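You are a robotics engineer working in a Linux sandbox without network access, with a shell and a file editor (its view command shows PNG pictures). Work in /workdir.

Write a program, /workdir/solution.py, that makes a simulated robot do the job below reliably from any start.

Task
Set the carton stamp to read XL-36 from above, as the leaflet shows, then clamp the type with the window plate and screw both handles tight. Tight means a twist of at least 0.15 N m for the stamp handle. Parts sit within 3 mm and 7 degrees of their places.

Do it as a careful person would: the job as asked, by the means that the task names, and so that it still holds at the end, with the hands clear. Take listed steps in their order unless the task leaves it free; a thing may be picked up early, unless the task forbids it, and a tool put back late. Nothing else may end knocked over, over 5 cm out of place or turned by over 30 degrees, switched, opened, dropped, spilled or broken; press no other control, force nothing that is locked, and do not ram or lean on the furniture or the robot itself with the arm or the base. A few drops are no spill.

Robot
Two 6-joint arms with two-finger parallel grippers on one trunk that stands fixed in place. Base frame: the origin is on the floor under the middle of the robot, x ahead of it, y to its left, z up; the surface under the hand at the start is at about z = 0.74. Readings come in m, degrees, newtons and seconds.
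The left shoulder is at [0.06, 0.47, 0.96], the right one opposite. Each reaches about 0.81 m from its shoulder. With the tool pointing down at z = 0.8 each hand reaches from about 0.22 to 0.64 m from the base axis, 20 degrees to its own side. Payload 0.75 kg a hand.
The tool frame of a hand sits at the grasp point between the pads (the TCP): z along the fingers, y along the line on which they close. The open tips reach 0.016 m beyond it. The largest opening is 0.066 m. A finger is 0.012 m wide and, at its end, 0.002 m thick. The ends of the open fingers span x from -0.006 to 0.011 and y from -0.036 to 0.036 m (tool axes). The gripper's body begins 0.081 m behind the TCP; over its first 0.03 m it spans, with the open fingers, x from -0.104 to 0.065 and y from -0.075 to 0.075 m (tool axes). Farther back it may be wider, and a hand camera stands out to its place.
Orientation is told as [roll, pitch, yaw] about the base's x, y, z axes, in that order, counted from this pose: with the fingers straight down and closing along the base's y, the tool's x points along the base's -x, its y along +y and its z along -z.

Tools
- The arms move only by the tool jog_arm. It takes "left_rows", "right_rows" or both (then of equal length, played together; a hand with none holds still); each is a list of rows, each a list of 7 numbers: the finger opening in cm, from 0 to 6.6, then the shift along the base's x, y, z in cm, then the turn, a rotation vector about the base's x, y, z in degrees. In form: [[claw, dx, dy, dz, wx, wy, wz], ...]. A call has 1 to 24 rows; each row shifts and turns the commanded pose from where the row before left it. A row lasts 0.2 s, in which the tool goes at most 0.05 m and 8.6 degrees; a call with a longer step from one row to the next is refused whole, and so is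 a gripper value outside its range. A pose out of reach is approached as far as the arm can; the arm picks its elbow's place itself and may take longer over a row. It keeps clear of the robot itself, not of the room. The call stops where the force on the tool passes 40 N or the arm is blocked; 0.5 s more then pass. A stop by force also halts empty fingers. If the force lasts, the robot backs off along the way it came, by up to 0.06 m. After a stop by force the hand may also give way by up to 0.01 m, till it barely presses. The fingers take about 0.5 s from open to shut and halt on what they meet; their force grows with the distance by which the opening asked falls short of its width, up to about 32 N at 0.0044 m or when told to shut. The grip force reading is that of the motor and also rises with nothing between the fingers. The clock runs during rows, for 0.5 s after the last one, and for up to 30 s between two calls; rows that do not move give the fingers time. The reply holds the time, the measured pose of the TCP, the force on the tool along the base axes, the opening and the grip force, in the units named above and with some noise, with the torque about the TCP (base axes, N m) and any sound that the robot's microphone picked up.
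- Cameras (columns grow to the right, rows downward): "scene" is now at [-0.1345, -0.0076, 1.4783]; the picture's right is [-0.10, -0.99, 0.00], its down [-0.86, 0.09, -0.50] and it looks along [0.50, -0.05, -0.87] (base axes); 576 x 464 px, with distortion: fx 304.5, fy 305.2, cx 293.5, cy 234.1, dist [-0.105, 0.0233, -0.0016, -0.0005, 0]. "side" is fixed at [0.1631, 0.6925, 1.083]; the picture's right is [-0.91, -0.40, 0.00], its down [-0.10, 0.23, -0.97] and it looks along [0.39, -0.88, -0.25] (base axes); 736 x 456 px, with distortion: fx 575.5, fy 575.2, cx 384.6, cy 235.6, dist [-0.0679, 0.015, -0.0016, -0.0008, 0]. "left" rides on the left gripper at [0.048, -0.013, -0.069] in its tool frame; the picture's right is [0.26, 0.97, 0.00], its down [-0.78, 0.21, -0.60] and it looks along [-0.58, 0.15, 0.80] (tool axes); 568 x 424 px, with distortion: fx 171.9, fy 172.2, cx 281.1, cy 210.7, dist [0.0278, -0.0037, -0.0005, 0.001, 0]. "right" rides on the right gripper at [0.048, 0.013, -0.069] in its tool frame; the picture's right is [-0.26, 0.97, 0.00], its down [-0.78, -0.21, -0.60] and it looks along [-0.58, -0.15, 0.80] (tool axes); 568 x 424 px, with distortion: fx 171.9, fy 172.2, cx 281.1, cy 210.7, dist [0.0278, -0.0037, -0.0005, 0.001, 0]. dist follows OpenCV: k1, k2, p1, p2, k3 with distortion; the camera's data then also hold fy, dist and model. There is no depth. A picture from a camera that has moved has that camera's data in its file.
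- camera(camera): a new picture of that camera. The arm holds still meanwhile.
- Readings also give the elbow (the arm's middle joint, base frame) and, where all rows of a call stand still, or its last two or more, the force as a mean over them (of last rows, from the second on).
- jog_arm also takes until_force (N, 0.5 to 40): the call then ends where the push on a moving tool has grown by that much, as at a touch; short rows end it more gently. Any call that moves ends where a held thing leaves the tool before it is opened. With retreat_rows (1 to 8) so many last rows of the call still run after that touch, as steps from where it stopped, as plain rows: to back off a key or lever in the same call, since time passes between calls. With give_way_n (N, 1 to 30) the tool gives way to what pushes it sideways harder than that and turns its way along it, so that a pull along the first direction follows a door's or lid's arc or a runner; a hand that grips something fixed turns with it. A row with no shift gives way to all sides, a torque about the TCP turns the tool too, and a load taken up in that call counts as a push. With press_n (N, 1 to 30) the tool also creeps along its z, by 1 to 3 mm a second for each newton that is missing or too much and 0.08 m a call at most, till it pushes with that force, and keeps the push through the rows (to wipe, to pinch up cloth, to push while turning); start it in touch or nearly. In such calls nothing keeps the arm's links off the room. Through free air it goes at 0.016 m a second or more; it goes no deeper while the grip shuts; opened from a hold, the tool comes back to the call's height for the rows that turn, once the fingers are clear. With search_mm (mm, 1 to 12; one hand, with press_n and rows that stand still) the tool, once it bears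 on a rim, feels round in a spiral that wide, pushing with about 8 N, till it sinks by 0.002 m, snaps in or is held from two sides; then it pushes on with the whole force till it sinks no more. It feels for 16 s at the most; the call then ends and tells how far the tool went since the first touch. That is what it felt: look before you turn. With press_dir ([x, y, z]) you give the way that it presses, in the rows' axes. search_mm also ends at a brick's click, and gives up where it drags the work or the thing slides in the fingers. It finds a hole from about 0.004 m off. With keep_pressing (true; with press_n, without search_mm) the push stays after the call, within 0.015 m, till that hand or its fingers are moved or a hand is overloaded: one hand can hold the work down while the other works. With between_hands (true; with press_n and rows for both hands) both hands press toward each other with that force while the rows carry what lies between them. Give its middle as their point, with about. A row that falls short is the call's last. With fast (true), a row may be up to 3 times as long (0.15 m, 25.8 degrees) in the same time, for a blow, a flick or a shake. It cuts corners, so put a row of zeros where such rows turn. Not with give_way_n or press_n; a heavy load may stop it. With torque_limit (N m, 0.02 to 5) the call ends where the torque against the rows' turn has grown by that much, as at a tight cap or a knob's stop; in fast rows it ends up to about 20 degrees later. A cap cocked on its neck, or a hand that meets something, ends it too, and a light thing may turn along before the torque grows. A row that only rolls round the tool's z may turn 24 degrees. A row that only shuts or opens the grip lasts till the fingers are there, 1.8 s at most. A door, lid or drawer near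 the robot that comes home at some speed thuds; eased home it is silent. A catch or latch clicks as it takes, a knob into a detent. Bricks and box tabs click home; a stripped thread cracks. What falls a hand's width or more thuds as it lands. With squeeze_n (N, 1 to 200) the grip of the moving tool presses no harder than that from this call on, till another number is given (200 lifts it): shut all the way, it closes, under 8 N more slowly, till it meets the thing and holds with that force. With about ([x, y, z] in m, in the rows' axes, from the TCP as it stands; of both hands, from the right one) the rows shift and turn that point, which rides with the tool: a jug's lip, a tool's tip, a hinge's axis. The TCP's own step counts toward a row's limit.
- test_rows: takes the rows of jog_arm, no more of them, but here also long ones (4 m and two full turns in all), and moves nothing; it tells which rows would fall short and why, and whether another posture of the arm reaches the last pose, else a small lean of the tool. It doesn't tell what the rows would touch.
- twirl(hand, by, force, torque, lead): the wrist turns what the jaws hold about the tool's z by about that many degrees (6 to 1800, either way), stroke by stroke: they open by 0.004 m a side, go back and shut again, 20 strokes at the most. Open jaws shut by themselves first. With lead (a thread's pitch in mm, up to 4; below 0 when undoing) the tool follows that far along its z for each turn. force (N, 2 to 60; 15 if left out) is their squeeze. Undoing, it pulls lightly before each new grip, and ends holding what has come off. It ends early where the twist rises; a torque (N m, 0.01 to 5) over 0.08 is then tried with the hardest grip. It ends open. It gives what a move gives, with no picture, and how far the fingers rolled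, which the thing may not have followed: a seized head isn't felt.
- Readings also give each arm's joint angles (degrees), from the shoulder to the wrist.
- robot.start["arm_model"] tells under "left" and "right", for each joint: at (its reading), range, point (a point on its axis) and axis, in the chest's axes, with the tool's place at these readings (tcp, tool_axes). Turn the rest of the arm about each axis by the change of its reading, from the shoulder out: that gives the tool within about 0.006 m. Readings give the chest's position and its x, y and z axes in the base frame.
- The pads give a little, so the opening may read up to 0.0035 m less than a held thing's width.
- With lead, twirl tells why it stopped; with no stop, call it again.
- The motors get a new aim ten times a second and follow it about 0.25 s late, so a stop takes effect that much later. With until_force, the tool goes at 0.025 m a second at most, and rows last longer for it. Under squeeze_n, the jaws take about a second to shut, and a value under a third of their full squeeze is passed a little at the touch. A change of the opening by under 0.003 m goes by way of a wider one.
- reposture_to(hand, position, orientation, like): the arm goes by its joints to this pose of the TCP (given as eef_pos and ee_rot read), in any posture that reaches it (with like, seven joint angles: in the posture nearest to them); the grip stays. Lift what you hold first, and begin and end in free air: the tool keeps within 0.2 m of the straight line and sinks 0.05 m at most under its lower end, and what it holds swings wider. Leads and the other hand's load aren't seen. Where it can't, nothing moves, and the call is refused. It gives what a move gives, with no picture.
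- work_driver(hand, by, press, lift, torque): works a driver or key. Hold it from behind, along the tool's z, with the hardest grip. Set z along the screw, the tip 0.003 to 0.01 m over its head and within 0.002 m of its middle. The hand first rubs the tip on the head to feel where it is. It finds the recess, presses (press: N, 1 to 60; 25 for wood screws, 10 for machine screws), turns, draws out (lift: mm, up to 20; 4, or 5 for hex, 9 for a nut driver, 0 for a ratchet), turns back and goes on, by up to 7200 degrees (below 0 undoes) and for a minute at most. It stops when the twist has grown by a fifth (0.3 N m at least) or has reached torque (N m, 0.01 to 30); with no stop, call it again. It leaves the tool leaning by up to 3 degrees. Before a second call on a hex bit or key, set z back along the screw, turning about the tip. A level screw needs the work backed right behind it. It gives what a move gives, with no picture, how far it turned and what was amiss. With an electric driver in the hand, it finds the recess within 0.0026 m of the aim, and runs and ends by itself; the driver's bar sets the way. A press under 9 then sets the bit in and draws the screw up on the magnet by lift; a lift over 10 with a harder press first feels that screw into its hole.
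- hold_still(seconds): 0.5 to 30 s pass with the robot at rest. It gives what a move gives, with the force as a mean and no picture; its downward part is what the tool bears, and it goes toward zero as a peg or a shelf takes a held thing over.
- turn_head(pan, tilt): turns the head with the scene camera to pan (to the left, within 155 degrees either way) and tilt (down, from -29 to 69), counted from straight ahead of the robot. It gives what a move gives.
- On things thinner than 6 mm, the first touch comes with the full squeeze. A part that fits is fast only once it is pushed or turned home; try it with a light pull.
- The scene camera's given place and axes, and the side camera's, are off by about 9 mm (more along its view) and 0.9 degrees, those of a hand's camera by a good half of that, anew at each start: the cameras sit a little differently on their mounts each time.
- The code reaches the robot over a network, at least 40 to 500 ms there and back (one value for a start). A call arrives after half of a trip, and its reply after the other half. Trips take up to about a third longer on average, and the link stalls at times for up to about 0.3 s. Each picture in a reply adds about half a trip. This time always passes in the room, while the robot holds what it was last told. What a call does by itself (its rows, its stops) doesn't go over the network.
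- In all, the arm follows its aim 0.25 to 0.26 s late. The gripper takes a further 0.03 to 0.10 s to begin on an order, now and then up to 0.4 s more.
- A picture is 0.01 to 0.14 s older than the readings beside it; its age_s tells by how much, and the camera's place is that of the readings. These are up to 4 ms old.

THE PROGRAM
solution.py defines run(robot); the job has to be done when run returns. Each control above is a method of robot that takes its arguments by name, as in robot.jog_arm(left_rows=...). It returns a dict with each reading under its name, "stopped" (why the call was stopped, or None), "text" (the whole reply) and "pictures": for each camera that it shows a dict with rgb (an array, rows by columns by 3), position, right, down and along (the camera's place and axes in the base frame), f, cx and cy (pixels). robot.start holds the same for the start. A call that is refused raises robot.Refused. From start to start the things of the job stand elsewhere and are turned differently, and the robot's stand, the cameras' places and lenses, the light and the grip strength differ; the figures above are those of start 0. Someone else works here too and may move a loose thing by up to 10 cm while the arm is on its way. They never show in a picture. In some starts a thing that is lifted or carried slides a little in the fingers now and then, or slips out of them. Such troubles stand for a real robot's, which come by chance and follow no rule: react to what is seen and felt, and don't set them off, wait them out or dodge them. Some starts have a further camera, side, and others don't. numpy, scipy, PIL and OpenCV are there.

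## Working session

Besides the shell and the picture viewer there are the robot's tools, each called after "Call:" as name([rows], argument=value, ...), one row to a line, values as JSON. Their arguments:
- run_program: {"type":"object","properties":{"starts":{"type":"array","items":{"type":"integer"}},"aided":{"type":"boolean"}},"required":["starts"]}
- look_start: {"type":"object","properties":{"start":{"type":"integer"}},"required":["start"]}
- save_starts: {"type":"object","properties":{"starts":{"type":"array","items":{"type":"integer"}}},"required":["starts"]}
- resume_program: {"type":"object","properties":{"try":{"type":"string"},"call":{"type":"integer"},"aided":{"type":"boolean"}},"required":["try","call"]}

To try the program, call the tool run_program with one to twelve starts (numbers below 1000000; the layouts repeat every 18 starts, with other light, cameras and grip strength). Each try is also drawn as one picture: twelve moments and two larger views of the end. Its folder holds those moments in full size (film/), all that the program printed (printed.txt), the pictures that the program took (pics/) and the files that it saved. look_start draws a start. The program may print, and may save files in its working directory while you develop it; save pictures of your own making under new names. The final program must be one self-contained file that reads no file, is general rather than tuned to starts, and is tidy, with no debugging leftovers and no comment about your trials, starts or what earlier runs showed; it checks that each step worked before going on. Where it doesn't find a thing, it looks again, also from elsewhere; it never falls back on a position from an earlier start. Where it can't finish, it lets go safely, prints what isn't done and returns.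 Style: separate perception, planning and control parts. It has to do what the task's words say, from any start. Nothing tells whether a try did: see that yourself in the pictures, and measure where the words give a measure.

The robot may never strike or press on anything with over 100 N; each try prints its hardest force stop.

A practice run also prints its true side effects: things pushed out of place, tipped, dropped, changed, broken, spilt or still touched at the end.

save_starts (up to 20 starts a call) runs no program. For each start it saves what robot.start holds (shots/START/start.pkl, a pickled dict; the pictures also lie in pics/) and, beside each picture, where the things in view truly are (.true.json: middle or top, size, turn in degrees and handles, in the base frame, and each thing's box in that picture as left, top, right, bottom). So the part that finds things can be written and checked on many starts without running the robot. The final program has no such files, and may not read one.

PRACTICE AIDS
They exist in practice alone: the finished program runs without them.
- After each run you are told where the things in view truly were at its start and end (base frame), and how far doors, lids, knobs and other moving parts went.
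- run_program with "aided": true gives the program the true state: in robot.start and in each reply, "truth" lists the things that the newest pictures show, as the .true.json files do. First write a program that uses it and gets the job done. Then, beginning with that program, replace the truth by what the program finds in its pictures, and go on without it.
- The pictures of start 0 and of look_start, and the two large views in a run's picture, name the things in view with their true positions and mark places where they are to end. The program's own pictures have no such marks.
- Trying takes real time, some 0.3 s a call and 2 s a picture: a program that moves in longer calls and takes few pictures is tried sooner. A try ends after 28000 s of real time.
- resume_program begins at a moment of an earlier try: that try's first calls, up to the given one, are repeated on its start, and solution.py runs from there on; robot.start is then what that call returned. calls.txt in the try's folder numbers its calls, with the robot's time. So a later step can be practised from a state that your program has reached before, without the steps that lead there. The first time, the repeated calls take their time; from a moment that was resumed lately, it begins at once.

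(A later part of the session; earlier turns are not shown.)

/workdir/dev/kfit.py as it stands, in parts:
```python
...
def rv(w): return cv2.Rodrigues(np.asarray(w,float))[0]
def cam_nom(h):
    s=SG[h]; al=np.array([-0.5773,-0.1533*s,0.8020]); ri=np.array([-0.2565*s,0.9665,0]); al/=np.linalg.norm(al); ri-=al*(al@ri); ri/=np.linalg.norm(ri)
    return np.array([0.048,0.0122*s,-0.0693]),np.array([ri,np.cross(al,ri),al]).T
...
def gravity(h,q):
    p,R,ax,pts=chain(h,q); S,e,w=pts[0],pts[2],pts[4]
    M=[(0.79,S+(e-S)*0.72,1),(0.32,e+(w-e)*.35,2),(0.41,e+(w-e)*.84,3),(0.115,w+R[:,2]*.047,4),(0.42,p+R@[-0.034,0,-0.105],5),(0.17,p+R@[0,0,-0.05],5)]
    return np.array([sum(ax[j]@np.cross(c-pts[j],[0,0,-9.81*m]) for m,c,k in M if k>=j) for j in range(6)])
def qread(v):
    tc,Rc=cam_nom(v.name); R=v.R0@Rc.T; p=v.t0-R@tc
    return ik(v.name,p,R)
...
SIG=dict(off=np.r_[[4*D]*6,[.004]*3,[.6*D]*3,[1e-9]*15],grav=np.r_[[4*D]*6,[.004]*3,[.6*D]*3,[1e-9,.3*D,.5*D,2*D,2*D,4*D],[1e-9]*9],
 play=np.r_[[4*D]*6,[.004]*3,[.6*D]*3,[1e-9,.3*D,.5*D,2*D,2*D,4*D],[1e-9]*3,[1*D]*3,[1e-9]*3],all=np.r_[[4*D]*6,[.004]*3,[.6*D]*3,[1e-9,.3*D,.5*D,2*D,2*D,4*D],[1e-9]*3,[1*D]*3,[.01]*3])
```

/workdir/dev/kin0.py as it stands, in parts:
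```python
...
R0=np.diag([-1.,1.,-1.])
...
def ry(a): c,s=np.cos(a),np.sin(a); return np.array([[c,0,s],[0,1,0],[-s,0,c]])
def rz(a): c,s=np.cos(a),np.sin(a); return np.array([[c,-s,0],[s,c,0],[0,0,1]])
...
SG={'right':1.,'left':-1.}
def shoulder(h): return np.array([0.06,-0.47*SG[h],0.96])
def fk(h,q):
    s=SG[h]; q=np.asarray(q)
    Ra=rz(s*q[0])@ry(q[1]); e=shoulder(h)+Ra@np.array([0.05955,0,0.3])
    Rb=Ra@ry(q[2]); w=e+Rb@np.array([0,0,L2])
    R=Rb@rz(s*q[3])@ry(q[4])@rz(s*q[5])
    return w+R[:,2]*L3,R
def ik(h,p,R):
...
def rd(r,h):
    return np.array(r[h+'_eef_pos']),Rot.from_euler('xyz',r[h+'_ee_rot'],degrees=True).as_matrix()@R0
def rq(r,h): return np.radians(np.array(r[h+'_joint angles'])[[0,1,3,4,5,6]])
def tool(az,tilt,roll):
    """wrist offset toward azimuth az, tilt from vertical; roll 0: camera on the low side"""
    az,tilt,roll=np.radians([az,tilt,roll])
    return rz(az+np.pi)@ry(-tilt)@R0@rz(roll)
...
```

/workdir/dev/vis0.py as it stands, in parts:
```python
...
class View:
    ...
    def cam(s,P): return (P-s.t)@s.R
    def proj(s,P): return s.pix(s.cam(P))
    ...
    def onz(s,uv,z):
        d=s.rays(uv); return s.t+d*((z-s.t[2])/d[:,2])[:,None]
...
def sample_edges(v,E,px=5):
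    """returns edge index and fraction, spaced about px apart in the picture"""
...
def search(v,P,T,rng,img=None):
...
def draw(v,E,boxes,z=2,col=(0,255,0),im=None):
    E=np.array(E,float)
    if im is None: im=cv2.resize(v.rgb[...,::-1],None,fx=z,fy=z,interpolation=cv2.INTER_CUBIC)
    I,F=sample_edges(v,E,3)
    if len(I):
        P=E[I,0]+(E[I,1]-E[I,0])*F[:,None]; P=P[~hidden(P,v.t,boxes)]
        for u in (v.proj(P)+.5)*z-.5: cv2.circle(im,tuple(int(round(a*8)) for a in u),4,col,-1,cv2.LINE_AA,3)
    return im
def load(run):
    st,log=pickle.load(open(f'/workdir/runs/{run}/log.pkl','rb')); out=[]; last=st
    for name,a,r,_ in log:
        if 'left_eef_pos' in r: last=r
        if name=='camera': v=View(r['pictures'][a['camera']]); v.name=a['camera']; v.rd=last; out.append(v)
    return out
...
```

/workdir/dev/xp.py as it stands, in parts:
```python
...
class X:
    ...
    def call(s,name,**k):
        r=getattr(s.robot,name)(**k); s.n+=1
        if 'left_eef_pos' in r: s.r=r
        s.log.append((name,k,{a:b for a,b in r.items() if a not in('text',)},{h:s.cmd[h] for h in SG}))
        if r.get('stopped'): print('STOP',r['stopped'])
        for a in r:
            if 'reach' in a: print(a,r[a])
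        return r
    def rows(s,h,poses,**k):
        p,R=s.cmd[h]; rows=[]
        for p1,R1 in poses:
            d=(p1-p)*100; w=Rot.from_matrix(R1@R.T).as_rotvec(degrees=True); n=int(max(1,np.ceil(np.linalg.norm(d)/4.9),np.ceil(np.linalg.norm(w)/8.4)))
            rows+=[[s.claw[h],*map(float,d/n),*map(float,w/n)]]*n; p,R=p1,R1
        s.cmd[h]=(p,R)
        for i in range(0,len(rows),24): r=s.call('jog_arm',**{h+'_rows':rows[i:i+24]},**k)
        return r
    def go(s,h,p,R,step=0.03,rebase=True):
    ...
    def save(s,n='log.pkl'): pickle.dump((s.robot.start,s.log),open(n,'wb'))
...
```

View /workdir/tmp/a.png

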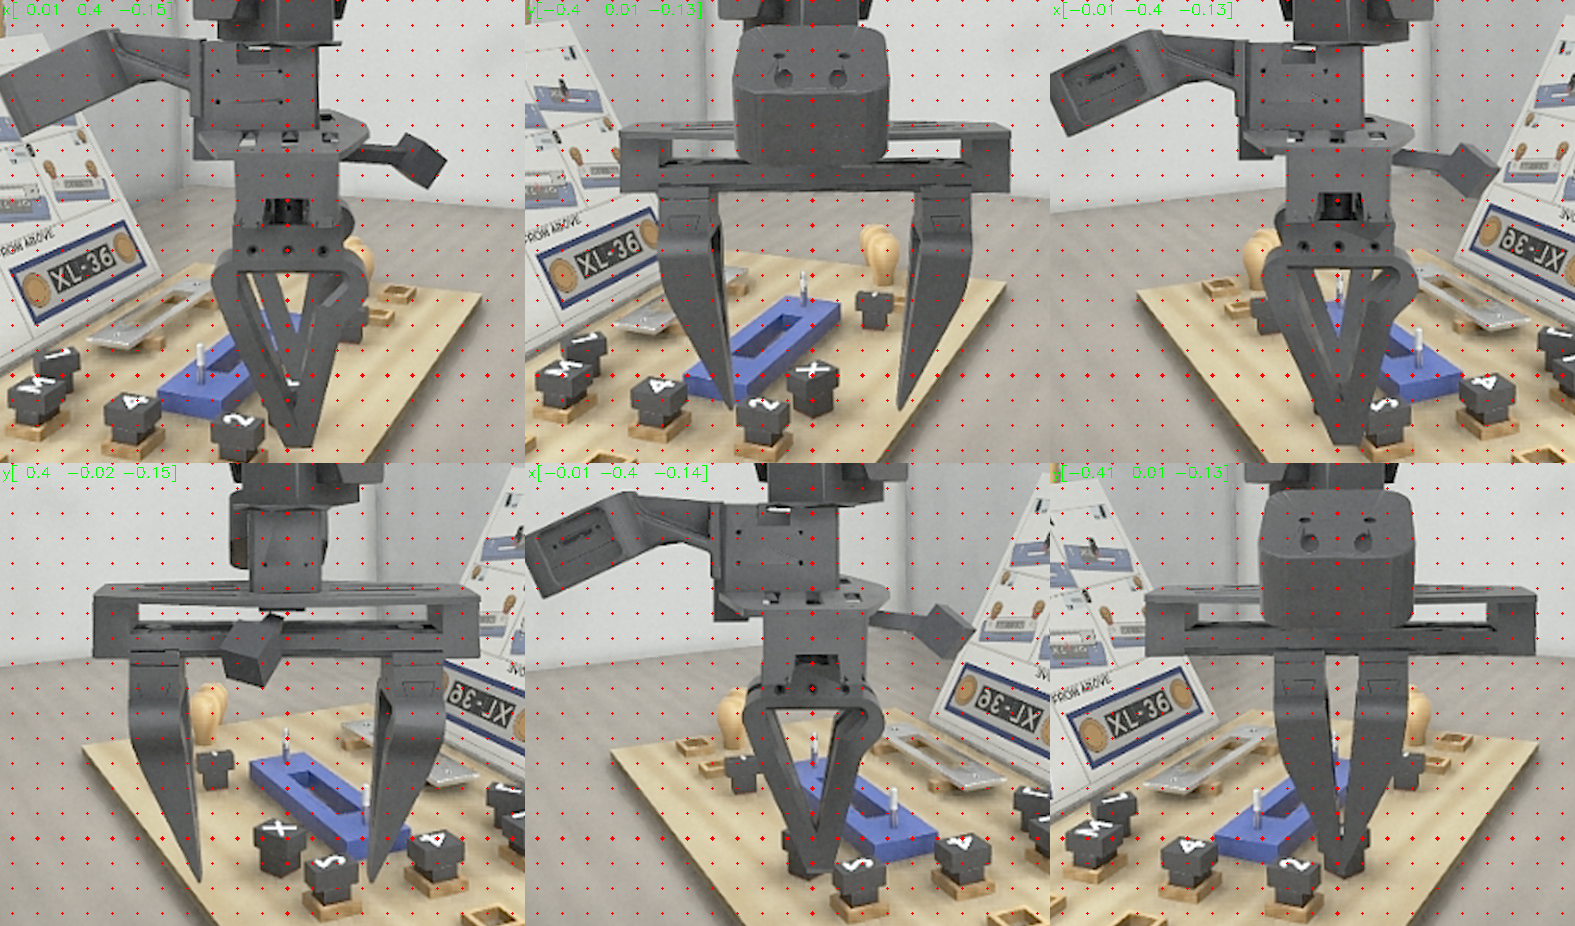

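```bash
cd /workdir
cat > tmp/geo7.py <<'EOF'
import sys; sys.path.insert(0,'/workdir/dev')
from vis0 import *
from kfit import *
from scipy.spatial import ConvexHull
np.set_printoptions(precision=2,suppress=True,linewidth=160)
K=pickle.load(open('/workdir/tmp/K0.pkl','rb'))
ws=[v for v in load('007_start0') if v.name!='side'][4:]
ws=[v for v in ws if v.rd[v.name+'_width']>0.01]
V0=np.array([(-4,0,16),(9,0,16),(-4,2,16),(9,2,16),(-17,2,-25),(19,2,-25),(-17,19,-25),(19,19,-25)],float)
EDG=[(0,1),(2,3),(0,2),(1,3),(0,4),(1,5),(2,6),(3,7)]
def setcam(v,x):
    tc,Rc=cam_nom(v.name); k=K[v.name]; v.R=rv(k[9:12])@Rc; v.t=tc+k[6:9]+x[24+(3 if v.name=='left' else 0):][:3]/1e3
def verts(x,v,s):
    V=x[:24].reshape(8,3)/1e3; return np.c_[V[:,0],s*(V[:,1]+v.rd[v.name+'_width']/2),V[:,2]]
x0=np.r_[V0.ravel(),np.zeros(6)]; x=x0.copy(); sig=np.r_[np.tile([3,.3,.05],2),np.tile([3,1,.05],2),np.tile([5,5,.01],4),.3,.3,4,.3,.3,4]
for rng in (8,5,3,2,1.5):
    obs=[]
    for v in ws:
        setcam(v,x)
        for s in(-1,1):
            V=verts(x,v,s); C=v.cam(V); hv=list(ConvexHull(C[:,:2]/C[:,2:]).vertices)
            for a,b in zip(hv,hv[1:]+hv[:1]):
                if min(a,b)>=4: continue
                I,F=sample_edges(v,[(V[a],V[b])],3)
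                if not len(F): continue
                P=V[a]+(V[b]-V[a])*F[:,None]; k=P[:,2]>-.018; F=F[k];P=P[k]
                if not len(F): continue
                T=np.tile((V[b]-V[a])/np.linalg.norm(V[b]-V[a]),(len(F),1)); obs.append((v,s,a,b,F,*search(v,P,T,rng)))
    def res(x):
        o=[]
        for v,s,a,b,F,q,n,w in obs:
            setcam(v,x); V=verts(x,v,s); o.append(((v.proj(V[a]+(V[b]-V[a])*F[:,None])-q)*n).sum(1)*np.sqrt(w))
        return np.concatenate(o)
    x=least_squares(lambda x:np.r_[res(x)/(.2*rng),(x-x0)/sig*.5],x,loss='cauchy').x
    print(np.median(abs(res(x))))
print(x[:24].reshape(8,3),x[24:]); print(sorted(set((min(o[2:4]),max(o[2:4])) for o in obs)))
out=[]
for v in [ws[0],ws[3],ws[5],ws[8]]:
    setcam(v,x); E=[(verts(x,v,s)[a],verts(x,v,s)[b]) for s in(-1,1) for a,b in EDG]
    v.rgb=(255*(v.rgb/255.)**.6).astype(np.uint8)
    out.append(draw(v,E,[((9,9,9),(10,10,10))],2)[250:700,150:1000])
cv2.imwrite('/workdir/tmp/a.png',np.vstack([np.hstack(out[:2]),np.hstack(out[2:])]))
EOF
python3 tmp/geo7.py
cat > tmp/geo8.py <<'EOF'
import sys; sys.path.insert(0,'/workdir/dev')
from vis0 import *
from kfit import *
np.set_printoptions(precision=2,suppress=True,linewidth=160)
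vs=[v for v in load('005_start0') if v.name in('left','right')]
for i,(v,(R,t)) in enumerate(zip(vs,pickle.load(open('/workdir/tmp/poses3.pkl','rb')))):
    v.R,v.t=R,t; v.q=qread(v); v.g=gravity(v.name,v.q)
def pred(h,v,x):
    q=v.q+x[:6]+x[12:18]*v.g+x[18:24]*np.tanh(v.g/.02)+x[33:39]*np.sin(v.q)+x[39:45]*np.cos(v.q)+x[45:51]*v.q; s=SG[h]
    Ra=rv([x[27],x[28],0])@rz(s*q[0])@ry(q[1]); e=shoulder(h)+x[24:27]+Ra@np.array([0.05955,0,0.3])*(1+x[29]); Rb=Ra@ry(q[2]); w=e+Rb[:,2]*L2*(1+x[30])
    Rd=Rb@rz(s*q[3])@ry(q[4])@rv([x[31],x[32],0]); R=Rd@rz(s*q[5]); tc,Rc=cam_nom(h)
    return R@rv(x[9:12])@Rc,w+R[:,2]*L3+R@(tc+x[6:9])
base=np.r_[SIG['all'],[1e-9]*24]; base[12:24]=1e-9
def S(**k):
    s=base.copy()
    for a,b in dict(grav=(12,[1e-9,.3*D,.5*D,2*D,2*D,4*D]),play=(18,[1e-9]*3+[D]*3),tilt=(27,[D,D]),len=(29,[.01,.01]),bend=(31,[D,1e-9]),ecc=(33,[D]*12),gain=(45,[.02]*6)).items():
        if a in k: s[b[0]:b[0]+len(b[1])]=b[1]
    return s
for h in SG:
  for ks in ([],['grav'],['tilt'],['len'],['bend'],['ecc'],['gain'],['tilt','len'],['tilt','grav'],['tilt','grav','len','bend','ecc','play']):
    sig=S(**{k:1 for k in ks}); W=[v for v in vs if v.name==h]; act=sig>1e-8
    def full(y): x=np.zeros(len(sig)); x[act]=y*sig[act]; return x
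    def res(y):
        o=[]
        for v in W:
            R,t=pred(h,v,full(y)); o.append(np.r_[(t-v.t)/.3e-3,Rot.from_matrix(R@v.R.T).as_rotvec(degrees=True)/0.06])
        return np.r_[np.concatenate(o),y]
    r=least_squares(res,np.zeros(act.sum()),loss='soft_l1'); e=res(r.x)[:6*len(W)].reshape(-1,6)*[.3,.3,.3,.06,.06,.06]; x=full(r.x)
    print(h,ks,round(r.cost,1),np.median(abs(e),0),'camz',round(x[8]*1e3,1),'base',x[24:27]*1e3,x[27:29]/D,x[29:31]*100)
EOF
python3 tmp/geo8.py
```

```text
0.18179376147482923
0.1501897366367493
0.12909034934875047
0.12680319798942719
0.1258946864551736
[[ -1.11  -0.09  16.  ]
 [  9.26  -0.04  16.  ]
 [ -4.     2.    16.  ]
 [  8.43   2.62  16.  ]
 [-15.78   3.99 -25.  ]
 [ 19.     2.   -25.  ]
 [-17.    19.   -25.  ]
 [ 17.07  19.51 -25.  ]] [ 0.08  0.21  1.28 -0.1  -0.5   1.5 ]
[(np.int32(0), np.int32(1)), (np.int32(0), np.int32(4)), (np.int32(1), np.int32(3)), (np.int32(1), np.int32(7)), (np.int32(3), np.int32(7))]
right [] 47.3 [0.16 0.19 0.16 0.04 0.04 0.02] camz -0.4 base [-6.69 -0.66 -0.83] [0. 0.] [0. 0.]
right ['grav'] 41.2 [0.18 0.14 0.15 0.03 0.03 0.02] camz -0.8 base [-6.65 -0.69 -1.37] [0. 0.] [0. 0.]
right ['tilt'] 34.8 [0.15 0.11 0.15 0.02 0.04 0.03] camz -0.4 base [-6.44 -1.02 -0.6 ] [ 0.11 -0.27] [0. 0.]
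right ['len'] 45.9 [0.18 0.18 0.18 0.04 0.04 0.02] camz -0.8 base [-6.25 -0.32 -1.71] [0. 0.] [ 0.06 -0.2 ]
right ['bend'] 47.2 [0.16 0.19 0.16 0.03 0.04 0.03] camz -0.4 base [-6.66 -0.69 -0.83] [0. 0.] [0. 0.]
right ['ecc'] 42.8 [0.18 0.16 0.16 0.03 0.05 0.03] camz -0.7 base [-6.68 -0.71 -1.08] [0. 0.] [0. 0.]
right ['gain'] 42.8 [0.17 0.17 0.16 0.03 0.05 0.03] camz -0.6 base [-6.75 -0.75 -1.  ] [0. 0.] [0. 0.]
right ['tilt', 'len'] 34.1 [0.16 0.12 0.16 0.02 0.04 0.02] camz -0.7 base [-6.11 -0.75 -1.1 ] [ 0.11 -0.26] [ 0.01 -0.13]
right ['tilt', 'grav'] 34.1 [0.16 0.11 0.13 0.02 0.03 0.03] camz -0.5 base [-6.45 -1.04 -0.71] [ 0.1  -0.25] [0. 0.]
right ['tilt', 'grav', 'len', 'bend', 'ecc', 'play'] 30.9 [0.16 0.11 0.09 0.02 0.03 0.02] camz -0.9 base [-5.34 -0.27 -1.97] [ 0.09 -0.25] [-0.01 -0.34]
left [] 144.1 [0.19 0.35 0.43 0.07 0.06 0.07] camz 5.9 base [ 5.37 -3.29 -1.51] [0. 0.] [0. 0.]
left ['grav'] 140.2 [0.2  0.25 0.46 0.07 0.06 0.06] camz 5.7 base [ 5.65 -3.06 -1.41] [0. 0.] [0. 0.]
left ['tilt'] 43.7 [0.14 0.16 0.2  0.02 0.03 0.01] camz 6.4 base [ 7.57 -1.83 -0.53] [ 0.32 -0.55] [0. 0.]
left ['len'] 143.8 [0.2  0.36 0.44 0.07 0.06 0.07] camz 5.8 base [ 5.6  -3.41 -2.05] [0. 0.] [ 0.07 -0.1 ]
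left ['bend'] 134.4 [0.15 0.26 0.5  0.06 0.06 0.03] camz 5.8 base [ 5.73 -3.13 -1.27] [0. 0.] [0. 0.]
left ['ecc'] 129.7 [0.28 0.26 0.41 0.06 0.07 0.05] camz 6.3 base [ 5.94 -3.44 -1.76] [0. 0.] [0. 0.]
left ['gain'] 140.3 [0.2  0.3  0.46 0.07 0.06 0.04] camz 6.0 base [ 5.51 -3.07 -1.37] [0. 0.] [0. 0.]
left ['tilt', 'len'] 43.6 [0.14 0.16 0.21 0.02 0.03 0.01] camz 6.4 base [ 7.59 -1.85 -0.4 ] [ 0.31 -0.55] [-0.03  0.01]
left ['tilt', 'grav'] 42.2 [0.15 0.17 0.18 0.02 0.04 0.02] camz 6.3 base [ 7.47 -1.71 -0.46] [ 0.33 -0.53] [0. 0.]
left ['tilt', 'grav', 'len', 'bend', 'ecc', 'play'] 39.2 [0.13 0.14 0.21 0.02 0.03 0.01] camz 6.4 base [ 7.88 -2.08 -0.06] [ 0.32 -0.5 ] [-0.22 -0.1 ]
```

View /workdir/tmp/a.png

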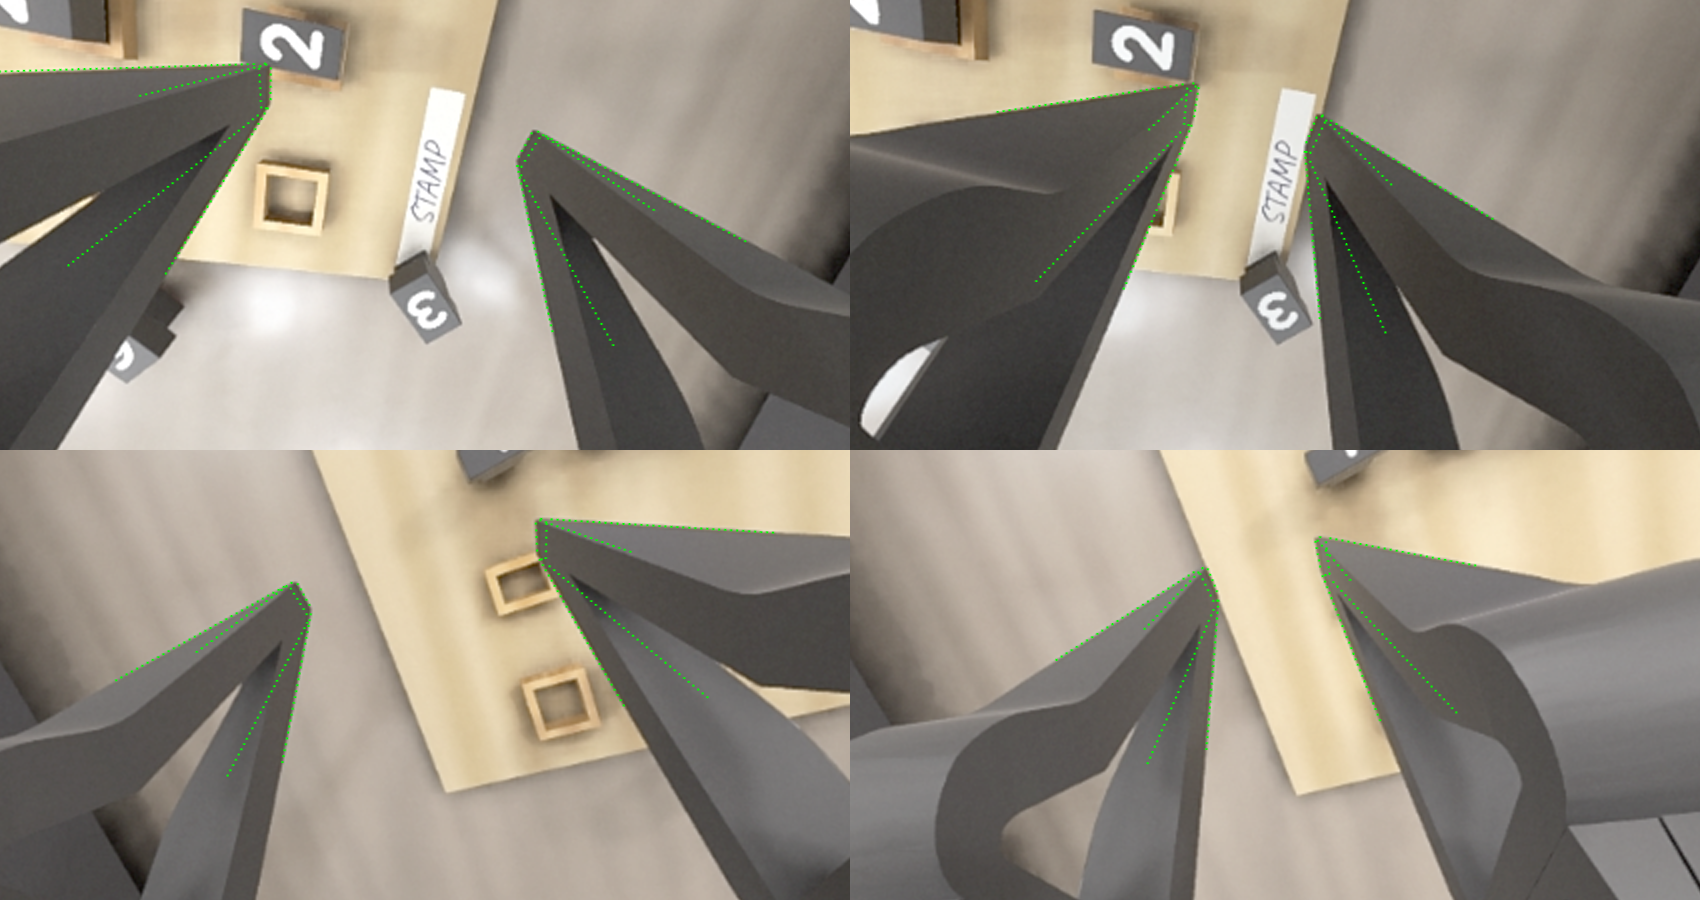

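```bash
cd /workdir
cat > tmp/an2.py <<'EOF'
import sys; sys.path.insert(0,'/workdir/dev')
from xp import *
from kfit import *
np.set_printoptions(precision=2,suppress=True,linewidth=160)
st,log=pickle.load(open(sys.argv[1],'rb'))
for h in SG:
    seq=[]; p=np.zeros(3); R=np.eye(3)
    for name,a,r,_ in log:
        if name!='jog_arm' or h+'_rows' not in a: continue
        L=[]
        for w in a[h+'_rows']: p=p+np.array(w[1:4])/100; R=Rot.from_rotvec(w[4:],degrees=True).as_matrix()@R; L.append((p,R))
        q=rq(r,h); seq.append((L,q,gravity(h,q)))
    p0,R0_=rd(st,h)
    def res(x,full=False):
        o=[]; pc=p0+x[:3]/1e3; Rc=rv(x[3:6]*D)@R0_; d=x[6:12]; qp=rq(st,h)/D; u=np.zeros(6)
        for L,q,g in seq:
            for p,R in L:
                qc=ik(h,pc+p,R@Rc)
                if qc is None: continue
                qc=qc/D; u=np.clip(u+qc-qp,-abs(d),abs(d)); qp=qc
            o.append(q/D-(qc-u+x[12:18]*g))
        o=np.array(o)
        return o if full else np.r_[o.ravel()/.2,x[:6]/5,x[12:]/10]
    r=least_squares(res,np.r_[np.zeros(6),.25,.8,.4,.4,.3,.3,np.zeros(6)],loss='soft_l1',diff_step=1e-3,x_scale=1); x=r.x
    print(h,'cmd0',x[:6],Rot.from_matrix(rv(x[3:6]*D)@R0_@R0.T).as_euler('xyz',degrees=True),'d',x[6:12],'k',x[12:],'rms',res(x,1).std(0),'mean',res(x,1).mean(0))
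    print(' g range',np.min([s[2] for s in seq],0),np.max([s[2] for s in seq],0),'start g',gravity(h,rq(st,h)))
EOF
python3 tmp/an2.py runs/005_start0/log.pkl
python3 - <<'EOF'
import sys; sys.path.insert(0,'/workdir/dev')
from vis0 import *
np.set_printoptions(precision=3,suppress=True)
st=pickle.load(open('/workdir/shots/5/start.pkl','rb')); v=View(st['pictures']['scene'])
print('table left edge',v.onz([(60,360),(128,175)],.74),'right',v.onz([(495,330),(395,178)],.74))
st=pickle.load(open('/workdir/shots/0/start.pkl','rb')); v=View(st['pictures']['scene']); w=View(st['pictures']['side'])
for z in (.78,.8,.82,.83,.84): print(z,v.onz([(25,279),(520,237)],z),w.onz([(628,207)],z))
print(v.onz([(55,275),(108,112),(497,235),(430,97)],.74))
EOF
```

```text
right cmd0 [ 0.1   0.04  8.49  0.91 -0.67  0.06] [ 0.3  -0.07  0.36] d [ 0.07  0.83  0.43  0.23 -0.2   0.26] k [-0.    0.15  0.14  0.85  0.5  -0.07] rms [0.13 0.19 0.31 0.23 0.28 0.29] mean [ 0.01 -0.   -0.01 -0.    0.02 -0.02]
 g range [ 0.    3.72  3.05 -0.26  0.01 -0.07] [0.   9.31 3.82 0.24 0.49 0.06] start g [ 0.    6.13  3.49  0.11  0.08 -0.  ]
left cmd0 [ 1.75 -0.91  9.13 -0.82 -0.98 -0.08] [-0.21 -0.28 -0.28] d [ 0.14  0.79  0.41  0.17 -0.23  0.24] k [-0.    0.15  0.15  1.13  0.71 -0.12] rms [0.12 0.21 0.33 0.15 0.3  0.2 ] mean [-0.01 -0.01 -0.01  0.04 -0.01  0.  ]
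 g range [ 0.    3.6   2.69 -0.2  -0.12 -0.07] [0.   9.45 3.81 0.37 0.41 0.07] start g [ 0.    6.85  3.46  0.1   0.09 -0.  ]
table left edge [[0.212 0.676 0.74 ]
 [1.328 0.908 0.74 ]] right [[ 0.227 -0.683  0.74 ]
 [ 1.176 -0.676  0.74 ]]
0.78 [[ 0.202  0.665  0.78 ]
 [ 0.188 -0.677  0.78 ]] [[ 0.17  -0.878  0.78 ]]
0.8 [[ 0.192  0.646  0.8  ]
 [ 0.179 -0.657  0.8  ]] [[ 0.169 -0.774  0.8  ]]
0.82 [[ 0.182  0.627  0.82 ]
 [ 0.17  -0.638  0.82 ]] [[ 0.169 -0.671  0.82 ]]
0.83 [[ 0.178  0.617  0.83 ]
 [ 0.165 -0.629  0.83 ]] [[ 0.168 -0.619  0.83 ]]
0.84 [[ 0.173  0.607  0.84 ]
 [ 0.161 -0.619  0.84 ]] [[ 0.168 -0.567  0.84 ]]
[[ 0.226  0.615  0.74 ]
 [ 0.905  0.608  0.74 ]
 [ 0.221 -0.644  0.74 ]
 [ 0.855 -0.658  0.74 ]]
```

```bash
cd /workdir
cat > solution.py <<'EOF'
import sys; sys.path.insert(0,'/workdir/dev')
from xp import *
from kfit import gravity
np.set_printoptions(precision=2,suppress=True,linewidth=200)
D=np.radians(1)
def run(robot):
    x=X(robot); rng=np.random.default_rng(1); h='right'
    x.go('left',[0.3,0.4,1.0],tool(0,0,0+180),rebase=False)
    p,R=rd(x.r,h); x.cmd[h]=(p+[0,0,.009],R0)
    def rep(tag):
        qc=ik(h,*x.cmd[h]); q=ik(h,*rd(x.r,h)); g=gravity(h,q)
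        print(tag,'u',(qc-q)/D+g*[0,.15,.14,.9,.6,0],'p',(rd(x.r,h)[0]-P)*1e3); return q
    for P,R in [([0.52,-0.04,0.85],tool(-90,28,180))]:
        x.go(h,np.array(P)+[0,0,0.04],R,rebase=False); rep('above')
        x.go(h,P,R,rebase=False); rep('at')
        for k in range(5): x.rows(h,[x.cmd[h]]); rep('zero')
        q=rep('.'); g=gravity(h,q); print(g,q/D)
        x.rows(h,[fk(h,q-g*[0,.15,.14,.9,.6,0]*D)]); rep('relax')
        for k in range(6): x.rows(h,[x.cmd[h]]); rep('zero')
        for k in range(4): x.call('hold_still',seconds=0.5); rep('hold')
        for k in range(4): x.call('hold_still',seconds=3); rep('hold3')
        for j,ds in ((1,[1.2,1.4,1.6,-1.0,-1.2,-1.4,-1.6,1.4]),(2,[.6,.8,1.2,-.6,-.8,-1.2]),(0,[.3,.5,-.3,-.5]),(4,[.3,.6,1,-.3,-.6,-1]),(3,[.3,.6,1,-.3,-.6,-1])):
            for d in ds:
                q=ik(h,*rd(x.r,h)); c=q-gravity(h,q)*[0,.15,.14,.9,.6,0]*D; e=np.eye(6)[j]*d*D
                x.rows(h,[fk(h,c+e)]*3+[fk(h,c+e*.3)]); q2=ik(h,*rd(x.r,h)); print(j,d,'moved',(q2-q)/D)
    x.save()
EOF
```

```text
(no output)
```

Call:
run_program(starts=[0], aided=true)

```text
start 0: the program ran to its end; ended at 77 s after 53 calls; force stops 0; side effects: none; picture: runs/008_start0/film.png
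truly, at the start (base frame, m): letter x type middle [0.446, 0.059, 0.767], turned 155.0 degrees; letter l type middle [0.637, 0.067, 0.767], turned -38.0 degrees; dash type middle [0.459, -0.103, 0.767], turned 97.0 degrees; figure three type middle [0.389, 0.217, 0.767], turned 41.0 degrees; figure six type middle [0.519, 0.259, 0.756], turned 48.0 degrees; window plate middle [0.64, -0.09, 0.763], turned -90.0 degrees; stamp handle middle [0.525, -0.284, 0.764], turned -86.0 degrees; stamp handle middle [0.493, -0.22, 0.775], turned 104.0 degrees; figure two type middle [0.455, 0.12, 0.767], turned -90.0 degrees; figure four type middle [0.535, 0.12, 0.767], turned -90.0 degrees; stamp frame middle [0.52, -0.02, 0.775], turned -90.0 degrees; letter m type middle [0.615, 0.12, 0.767], turned -90.0 degrees; stamp board middle [0.54, -0.02, 0.75], turned -90.0 degrees
truly, at the end (base frame, m): letter x type middle [0.446, 0.059, 0.767], turned 155.0 degrees; letter l type middle [0.637, 0.067, 0.767], turned -38.0 degrees; dash type middle [0.459, -0.103, 0.767], turned 97.0 degrees; figure three type middle [0.389, 0.217, 0.767], turned 41.0 degrees; figure six type middle [0.519, 0.259, 0.756], turned 48.0 degrees; window plate middle [0.64, -0.09, 0.763], turned -90.0 degrees; stamp handle middle [0.525, -0.284, 0.764], turned -86.0 degrees; stamp handle middle [0.493, -0.22, 0.775], turned 104.0 degrees; stamp frame middle [0.52, -0.02, 0.775], turned -90.0 degrees; stamp board middle [0.54, -0.02, 0.75], turned -90.0 degrees; figure four type middle [0.535, 0.12, 0.767], turned -90.0 degrees; letter m type middle [0.615, 0.12, 0.767], turned -90.0 degrees; figure two type middle [0.455, 0.12, 0.767], turned -90.0 degrees; stamp leaflet middle [0.818, -0.02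, 0.873], turned -91.0 degrees
.01 -0.02  0.28  0.29  0.15] p [ -0.8  -1.4 -10.5]
zero u [ 0.    0.04 -0.09  0.25  0.52  0.26] p [ -0.4  -1.1 -10.4]
zero u [ 0.    0.04 -0.09  0.25  0.52  0.26] p [ -0.4  -1.1 -10.4]
zero u [ 0.01  0.07 -0.18  0.24  0.56  0.29] p [ -0.5  -1.2 -10.5]
zero u [ 0.03 -0.01 -0.02  0.2   0.39  0.3 ] p [ -0.5  -1.2 -10.5]
zero u [ 0.02  0.01 -0.06  0.2   0.42  0.3 ] p [ -0.6  -1.2 -10.5]
zero u [ 0.02  0.01 -0.07  0.2   0.43  0.31] p [ -0.6  -1.2 -10.6]
hold u [ 0.01  0.04 -0.14  0.21  0.5   0.21] p [ -0.6  -1.2 -10.6]
hold u [ 0.    0.07 -0.19  0.21  0.53  0.22] p [ -0.7  -1.2 -10.6]
hold u [ 0.    0.07 -0.19  0.21  0.53  0.22] p [ -0.7  -1.2 -10.6]
hold u [ 0.    0.06 -0.2   0.21  0.54  0.22] p [ -0.7  -1.2 -10.7]
hold3 u [-0.    0.08 -0.24  0.2   0.56  0.23] p [ -0.8  -1.2 -10.7]
hold3 u [-0.    0.09 -0.24  0.21  0.55  0.22] p [ -0.8  -1.2 -10.6]
hold3 u [ 0.02  0.15 -0.39  0.08  0.67  0.33] p [ -0.9  -1.2 -10.6]
hold3 u [ 0.02  0.16 -0.39  0.08  0.66  0.33] p [ -0.9  -1.2 -10.5]
1 1.2 moved [ 0.01  0.06  0.38 -0.29 -0.42 -0.29]
1 1.4 moved [ 0.09  0.37  0.21 -0.22 -0.47  0.06]
1 1.6 moved [ 0.13  0.65  0.41 -0.4  -0.74  0.11]
1 -1.0 moved [-0.02 -0.09  0.34 -0.02 -0.62 -0.72]
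1 -1.2 moved [-0.   -0.41  0.61 -0.04 -1.05 -0.4 ]
1 -1.4 moved [ 0.01 -0.51  0.56 -0.2  -0.72 -0.34]
1 -1.6 moved [ 0.04 -0.46  0.14 -0.42 -0.61  0.02]
1 1.4 moved [-0.02  0.04  0.71 -0.09 -0.54 -0.5 ]
2 0.6 moved [-0.02  0.01  0.87 -0.18 -0.58 -0.14]
2 0.8 moved [ 0.06 -0.15  0.58 -0.44 -0.45 -0.04]
2 1.2 moved [ 0.    0.07  0.7  -0.08 -0.49 -0.22]
2 -0.6 moved [-0.   -0.05 -0.03 -0.36 -0.59  0.05]
2 -0.8 moved [ 0.08  0.02 -0.12 -0.35 -0.78  0.05]
2 -1.2 moved [-0.   -0.03 -0.25 -0.26 -0.63 -0.01]
0 0.3 moved [ 0.31 -0.01 -0.06 -0.28 -0.26 -0.08]
0 0.5 moved [ 0.37 -0.   -0.02 -0.22 -0.25 -0.26]
0 -0.3 moved [-0.07  0.    0.06 -0.15 -0.2  -0.18]
0 -0.5 moved [-0.14  0.06 -0.14 -0.62 -0.3   0.23]
4 0.3 moved [-0.01 -0.09  0.16 -0.23 -0.38 -0.17]
4 0.6 moved [ 0.02 -0.    0.07 -0.39 -0.04  0.2 ]
4 1 moved [-0.    0.1  -0.23 -0.39  0.61 -0.08]
4 -0.3 moved [ 0.01 -0.08  0.21 -0.01 -1.   -0.14]
4 -0.6 moved [-0.01 -0.02 -0.04 -0.17 -0.79 -0.03]
4 -1 moved [-0.02  0.02 -0.01 -0.42 -1.08  0.1 ]
3 0.3 moved [ 0.01 -0.01  0.03 -0.05 -0.39 -0.04]
3 0.6 moved [-0.   -0.01  0.    0.06 -0.12 -0.02]
3 1 moved [ 0.01 -0.   -0.02  0.06 -0.4  -0.07]
3 -0.3 moved [ 0.02  0.04 -0.1  -0.74 -0.34  0.17]
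3 -0.6 moved [ 0.01 -0.02  0.21 -0.51 -0.49 -0.32]
3 -1 moved [-0.01  0.03 -0.1  -0.88 -0.24 -0.37]
```

```bash
cd /workdir; head -26 runs/008_start0/printed.txt
```

```text
above u [-0.29  0.62 -0.25  0.68  0.07  0.32] p [-3.8 -1.9 26.7]
at u [-0.19  0.77  0.14  0.44  0.24  0.34] p [-2.1 -1.1 -8.8]
zero u [-0.19  0.76  0.04  0.37  0.48  0.43] p [-1.8 -0.9 -9.3]
zero u [-0.18  0.71  0.07  0.33  0.45  0.36] p [-1.9 -0.9 -9.6]
zero u [-0.17  0.72  0.02  0.32  0.48  0.39] p [-1.9 -1.  -9.8]
zero u [-0.19  0.75 -0.08  0.31  0.55  0.41] p [ -2.1  -1.  -10. ]
zero u [-0.19  0.73 -0.1   0.3   0.59  0.43] p [ -2.1  -1.  -10.3]
. u [-0.19  0.73 -0.1   0.3   0.59  0.43] p [ -2.1  -1.  -10.3]
[ 0.    8.9   3.44 -0.15  0.09 -0.  ] [ 36.35  54.15  49.35  24.82  62.14 116.97]
relax u [ 0.01  0.01 -0.02  0.28  0.29  0.15] p [ -0.8  -1.4 -10.5]
zero u [ 0.    0.04 -0.09  0.25  0.52  0.26] p [ -0.4  -1.1 -10.4]
zero u [ 0.    0.04 -0.09  0.25  0.52  0.26] p [ -0.4  -1.1 -10.4]
zero u [ 0.01  0.07 -0.18  0.24  0.56  0.29] p [ -0.5  -1.2 -10.5]
zero u [ 0.03 -0.01 -0.02  0.2   0.39  0.3 ] p [ -0.5  -1.2 -10.5]
zero u [ 0.02  0.01 -0.06  0.2   0.42  0.3 ] p [ -0.6  -1.2 -10.5]
zero u [ 0.02  0.01 -0.07  0.2   0.43  0.31] p [ -0.6  -1.2 -10.6]
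hold u [ 0.01  0.04 -0.14  0.21  0.5   0.21] p [ -0.6  -1.2 -10.6]
hold u [ 0.    0.07 -0.19  0.21  0.53  0.22] p [ -0.7  -1.2 -10.6]
hold u [ 0.    0.07 -0.19  0.21  0.53  0.22] p [ -0.7  -1.2 -10.6]
hold u [ 0.    0.06 -0.2   0.21  0.54  0.22] p [ -0.7  -1.2 -10.7]
hold3 u [-0.    0.08 -0.24  0.2   0.56  0.23] p [ -0.8  -1.2 -10.7]
hold3 u [-0.    0.09 -0.24  0.21  0.55  0.22] p [ -0.8  -1.2 -10.6]
hold3 u [ 0.02  0.15 -0.39  0.08  0.67  0.33] p [ -0.9  -1.2 -10.6]
hold3 u [ 0.02  0.16 -0.39  0.08  0.66  0.33] p [ -0.9  -1.2 -10.5]
1 1.2 moved [ 0.01  0.06  0.38 -0.29 -0.42 -0.29]
1 1.4 moved [ 0.09  0.37  0.21 -0.22 -0.47  0.06]
```

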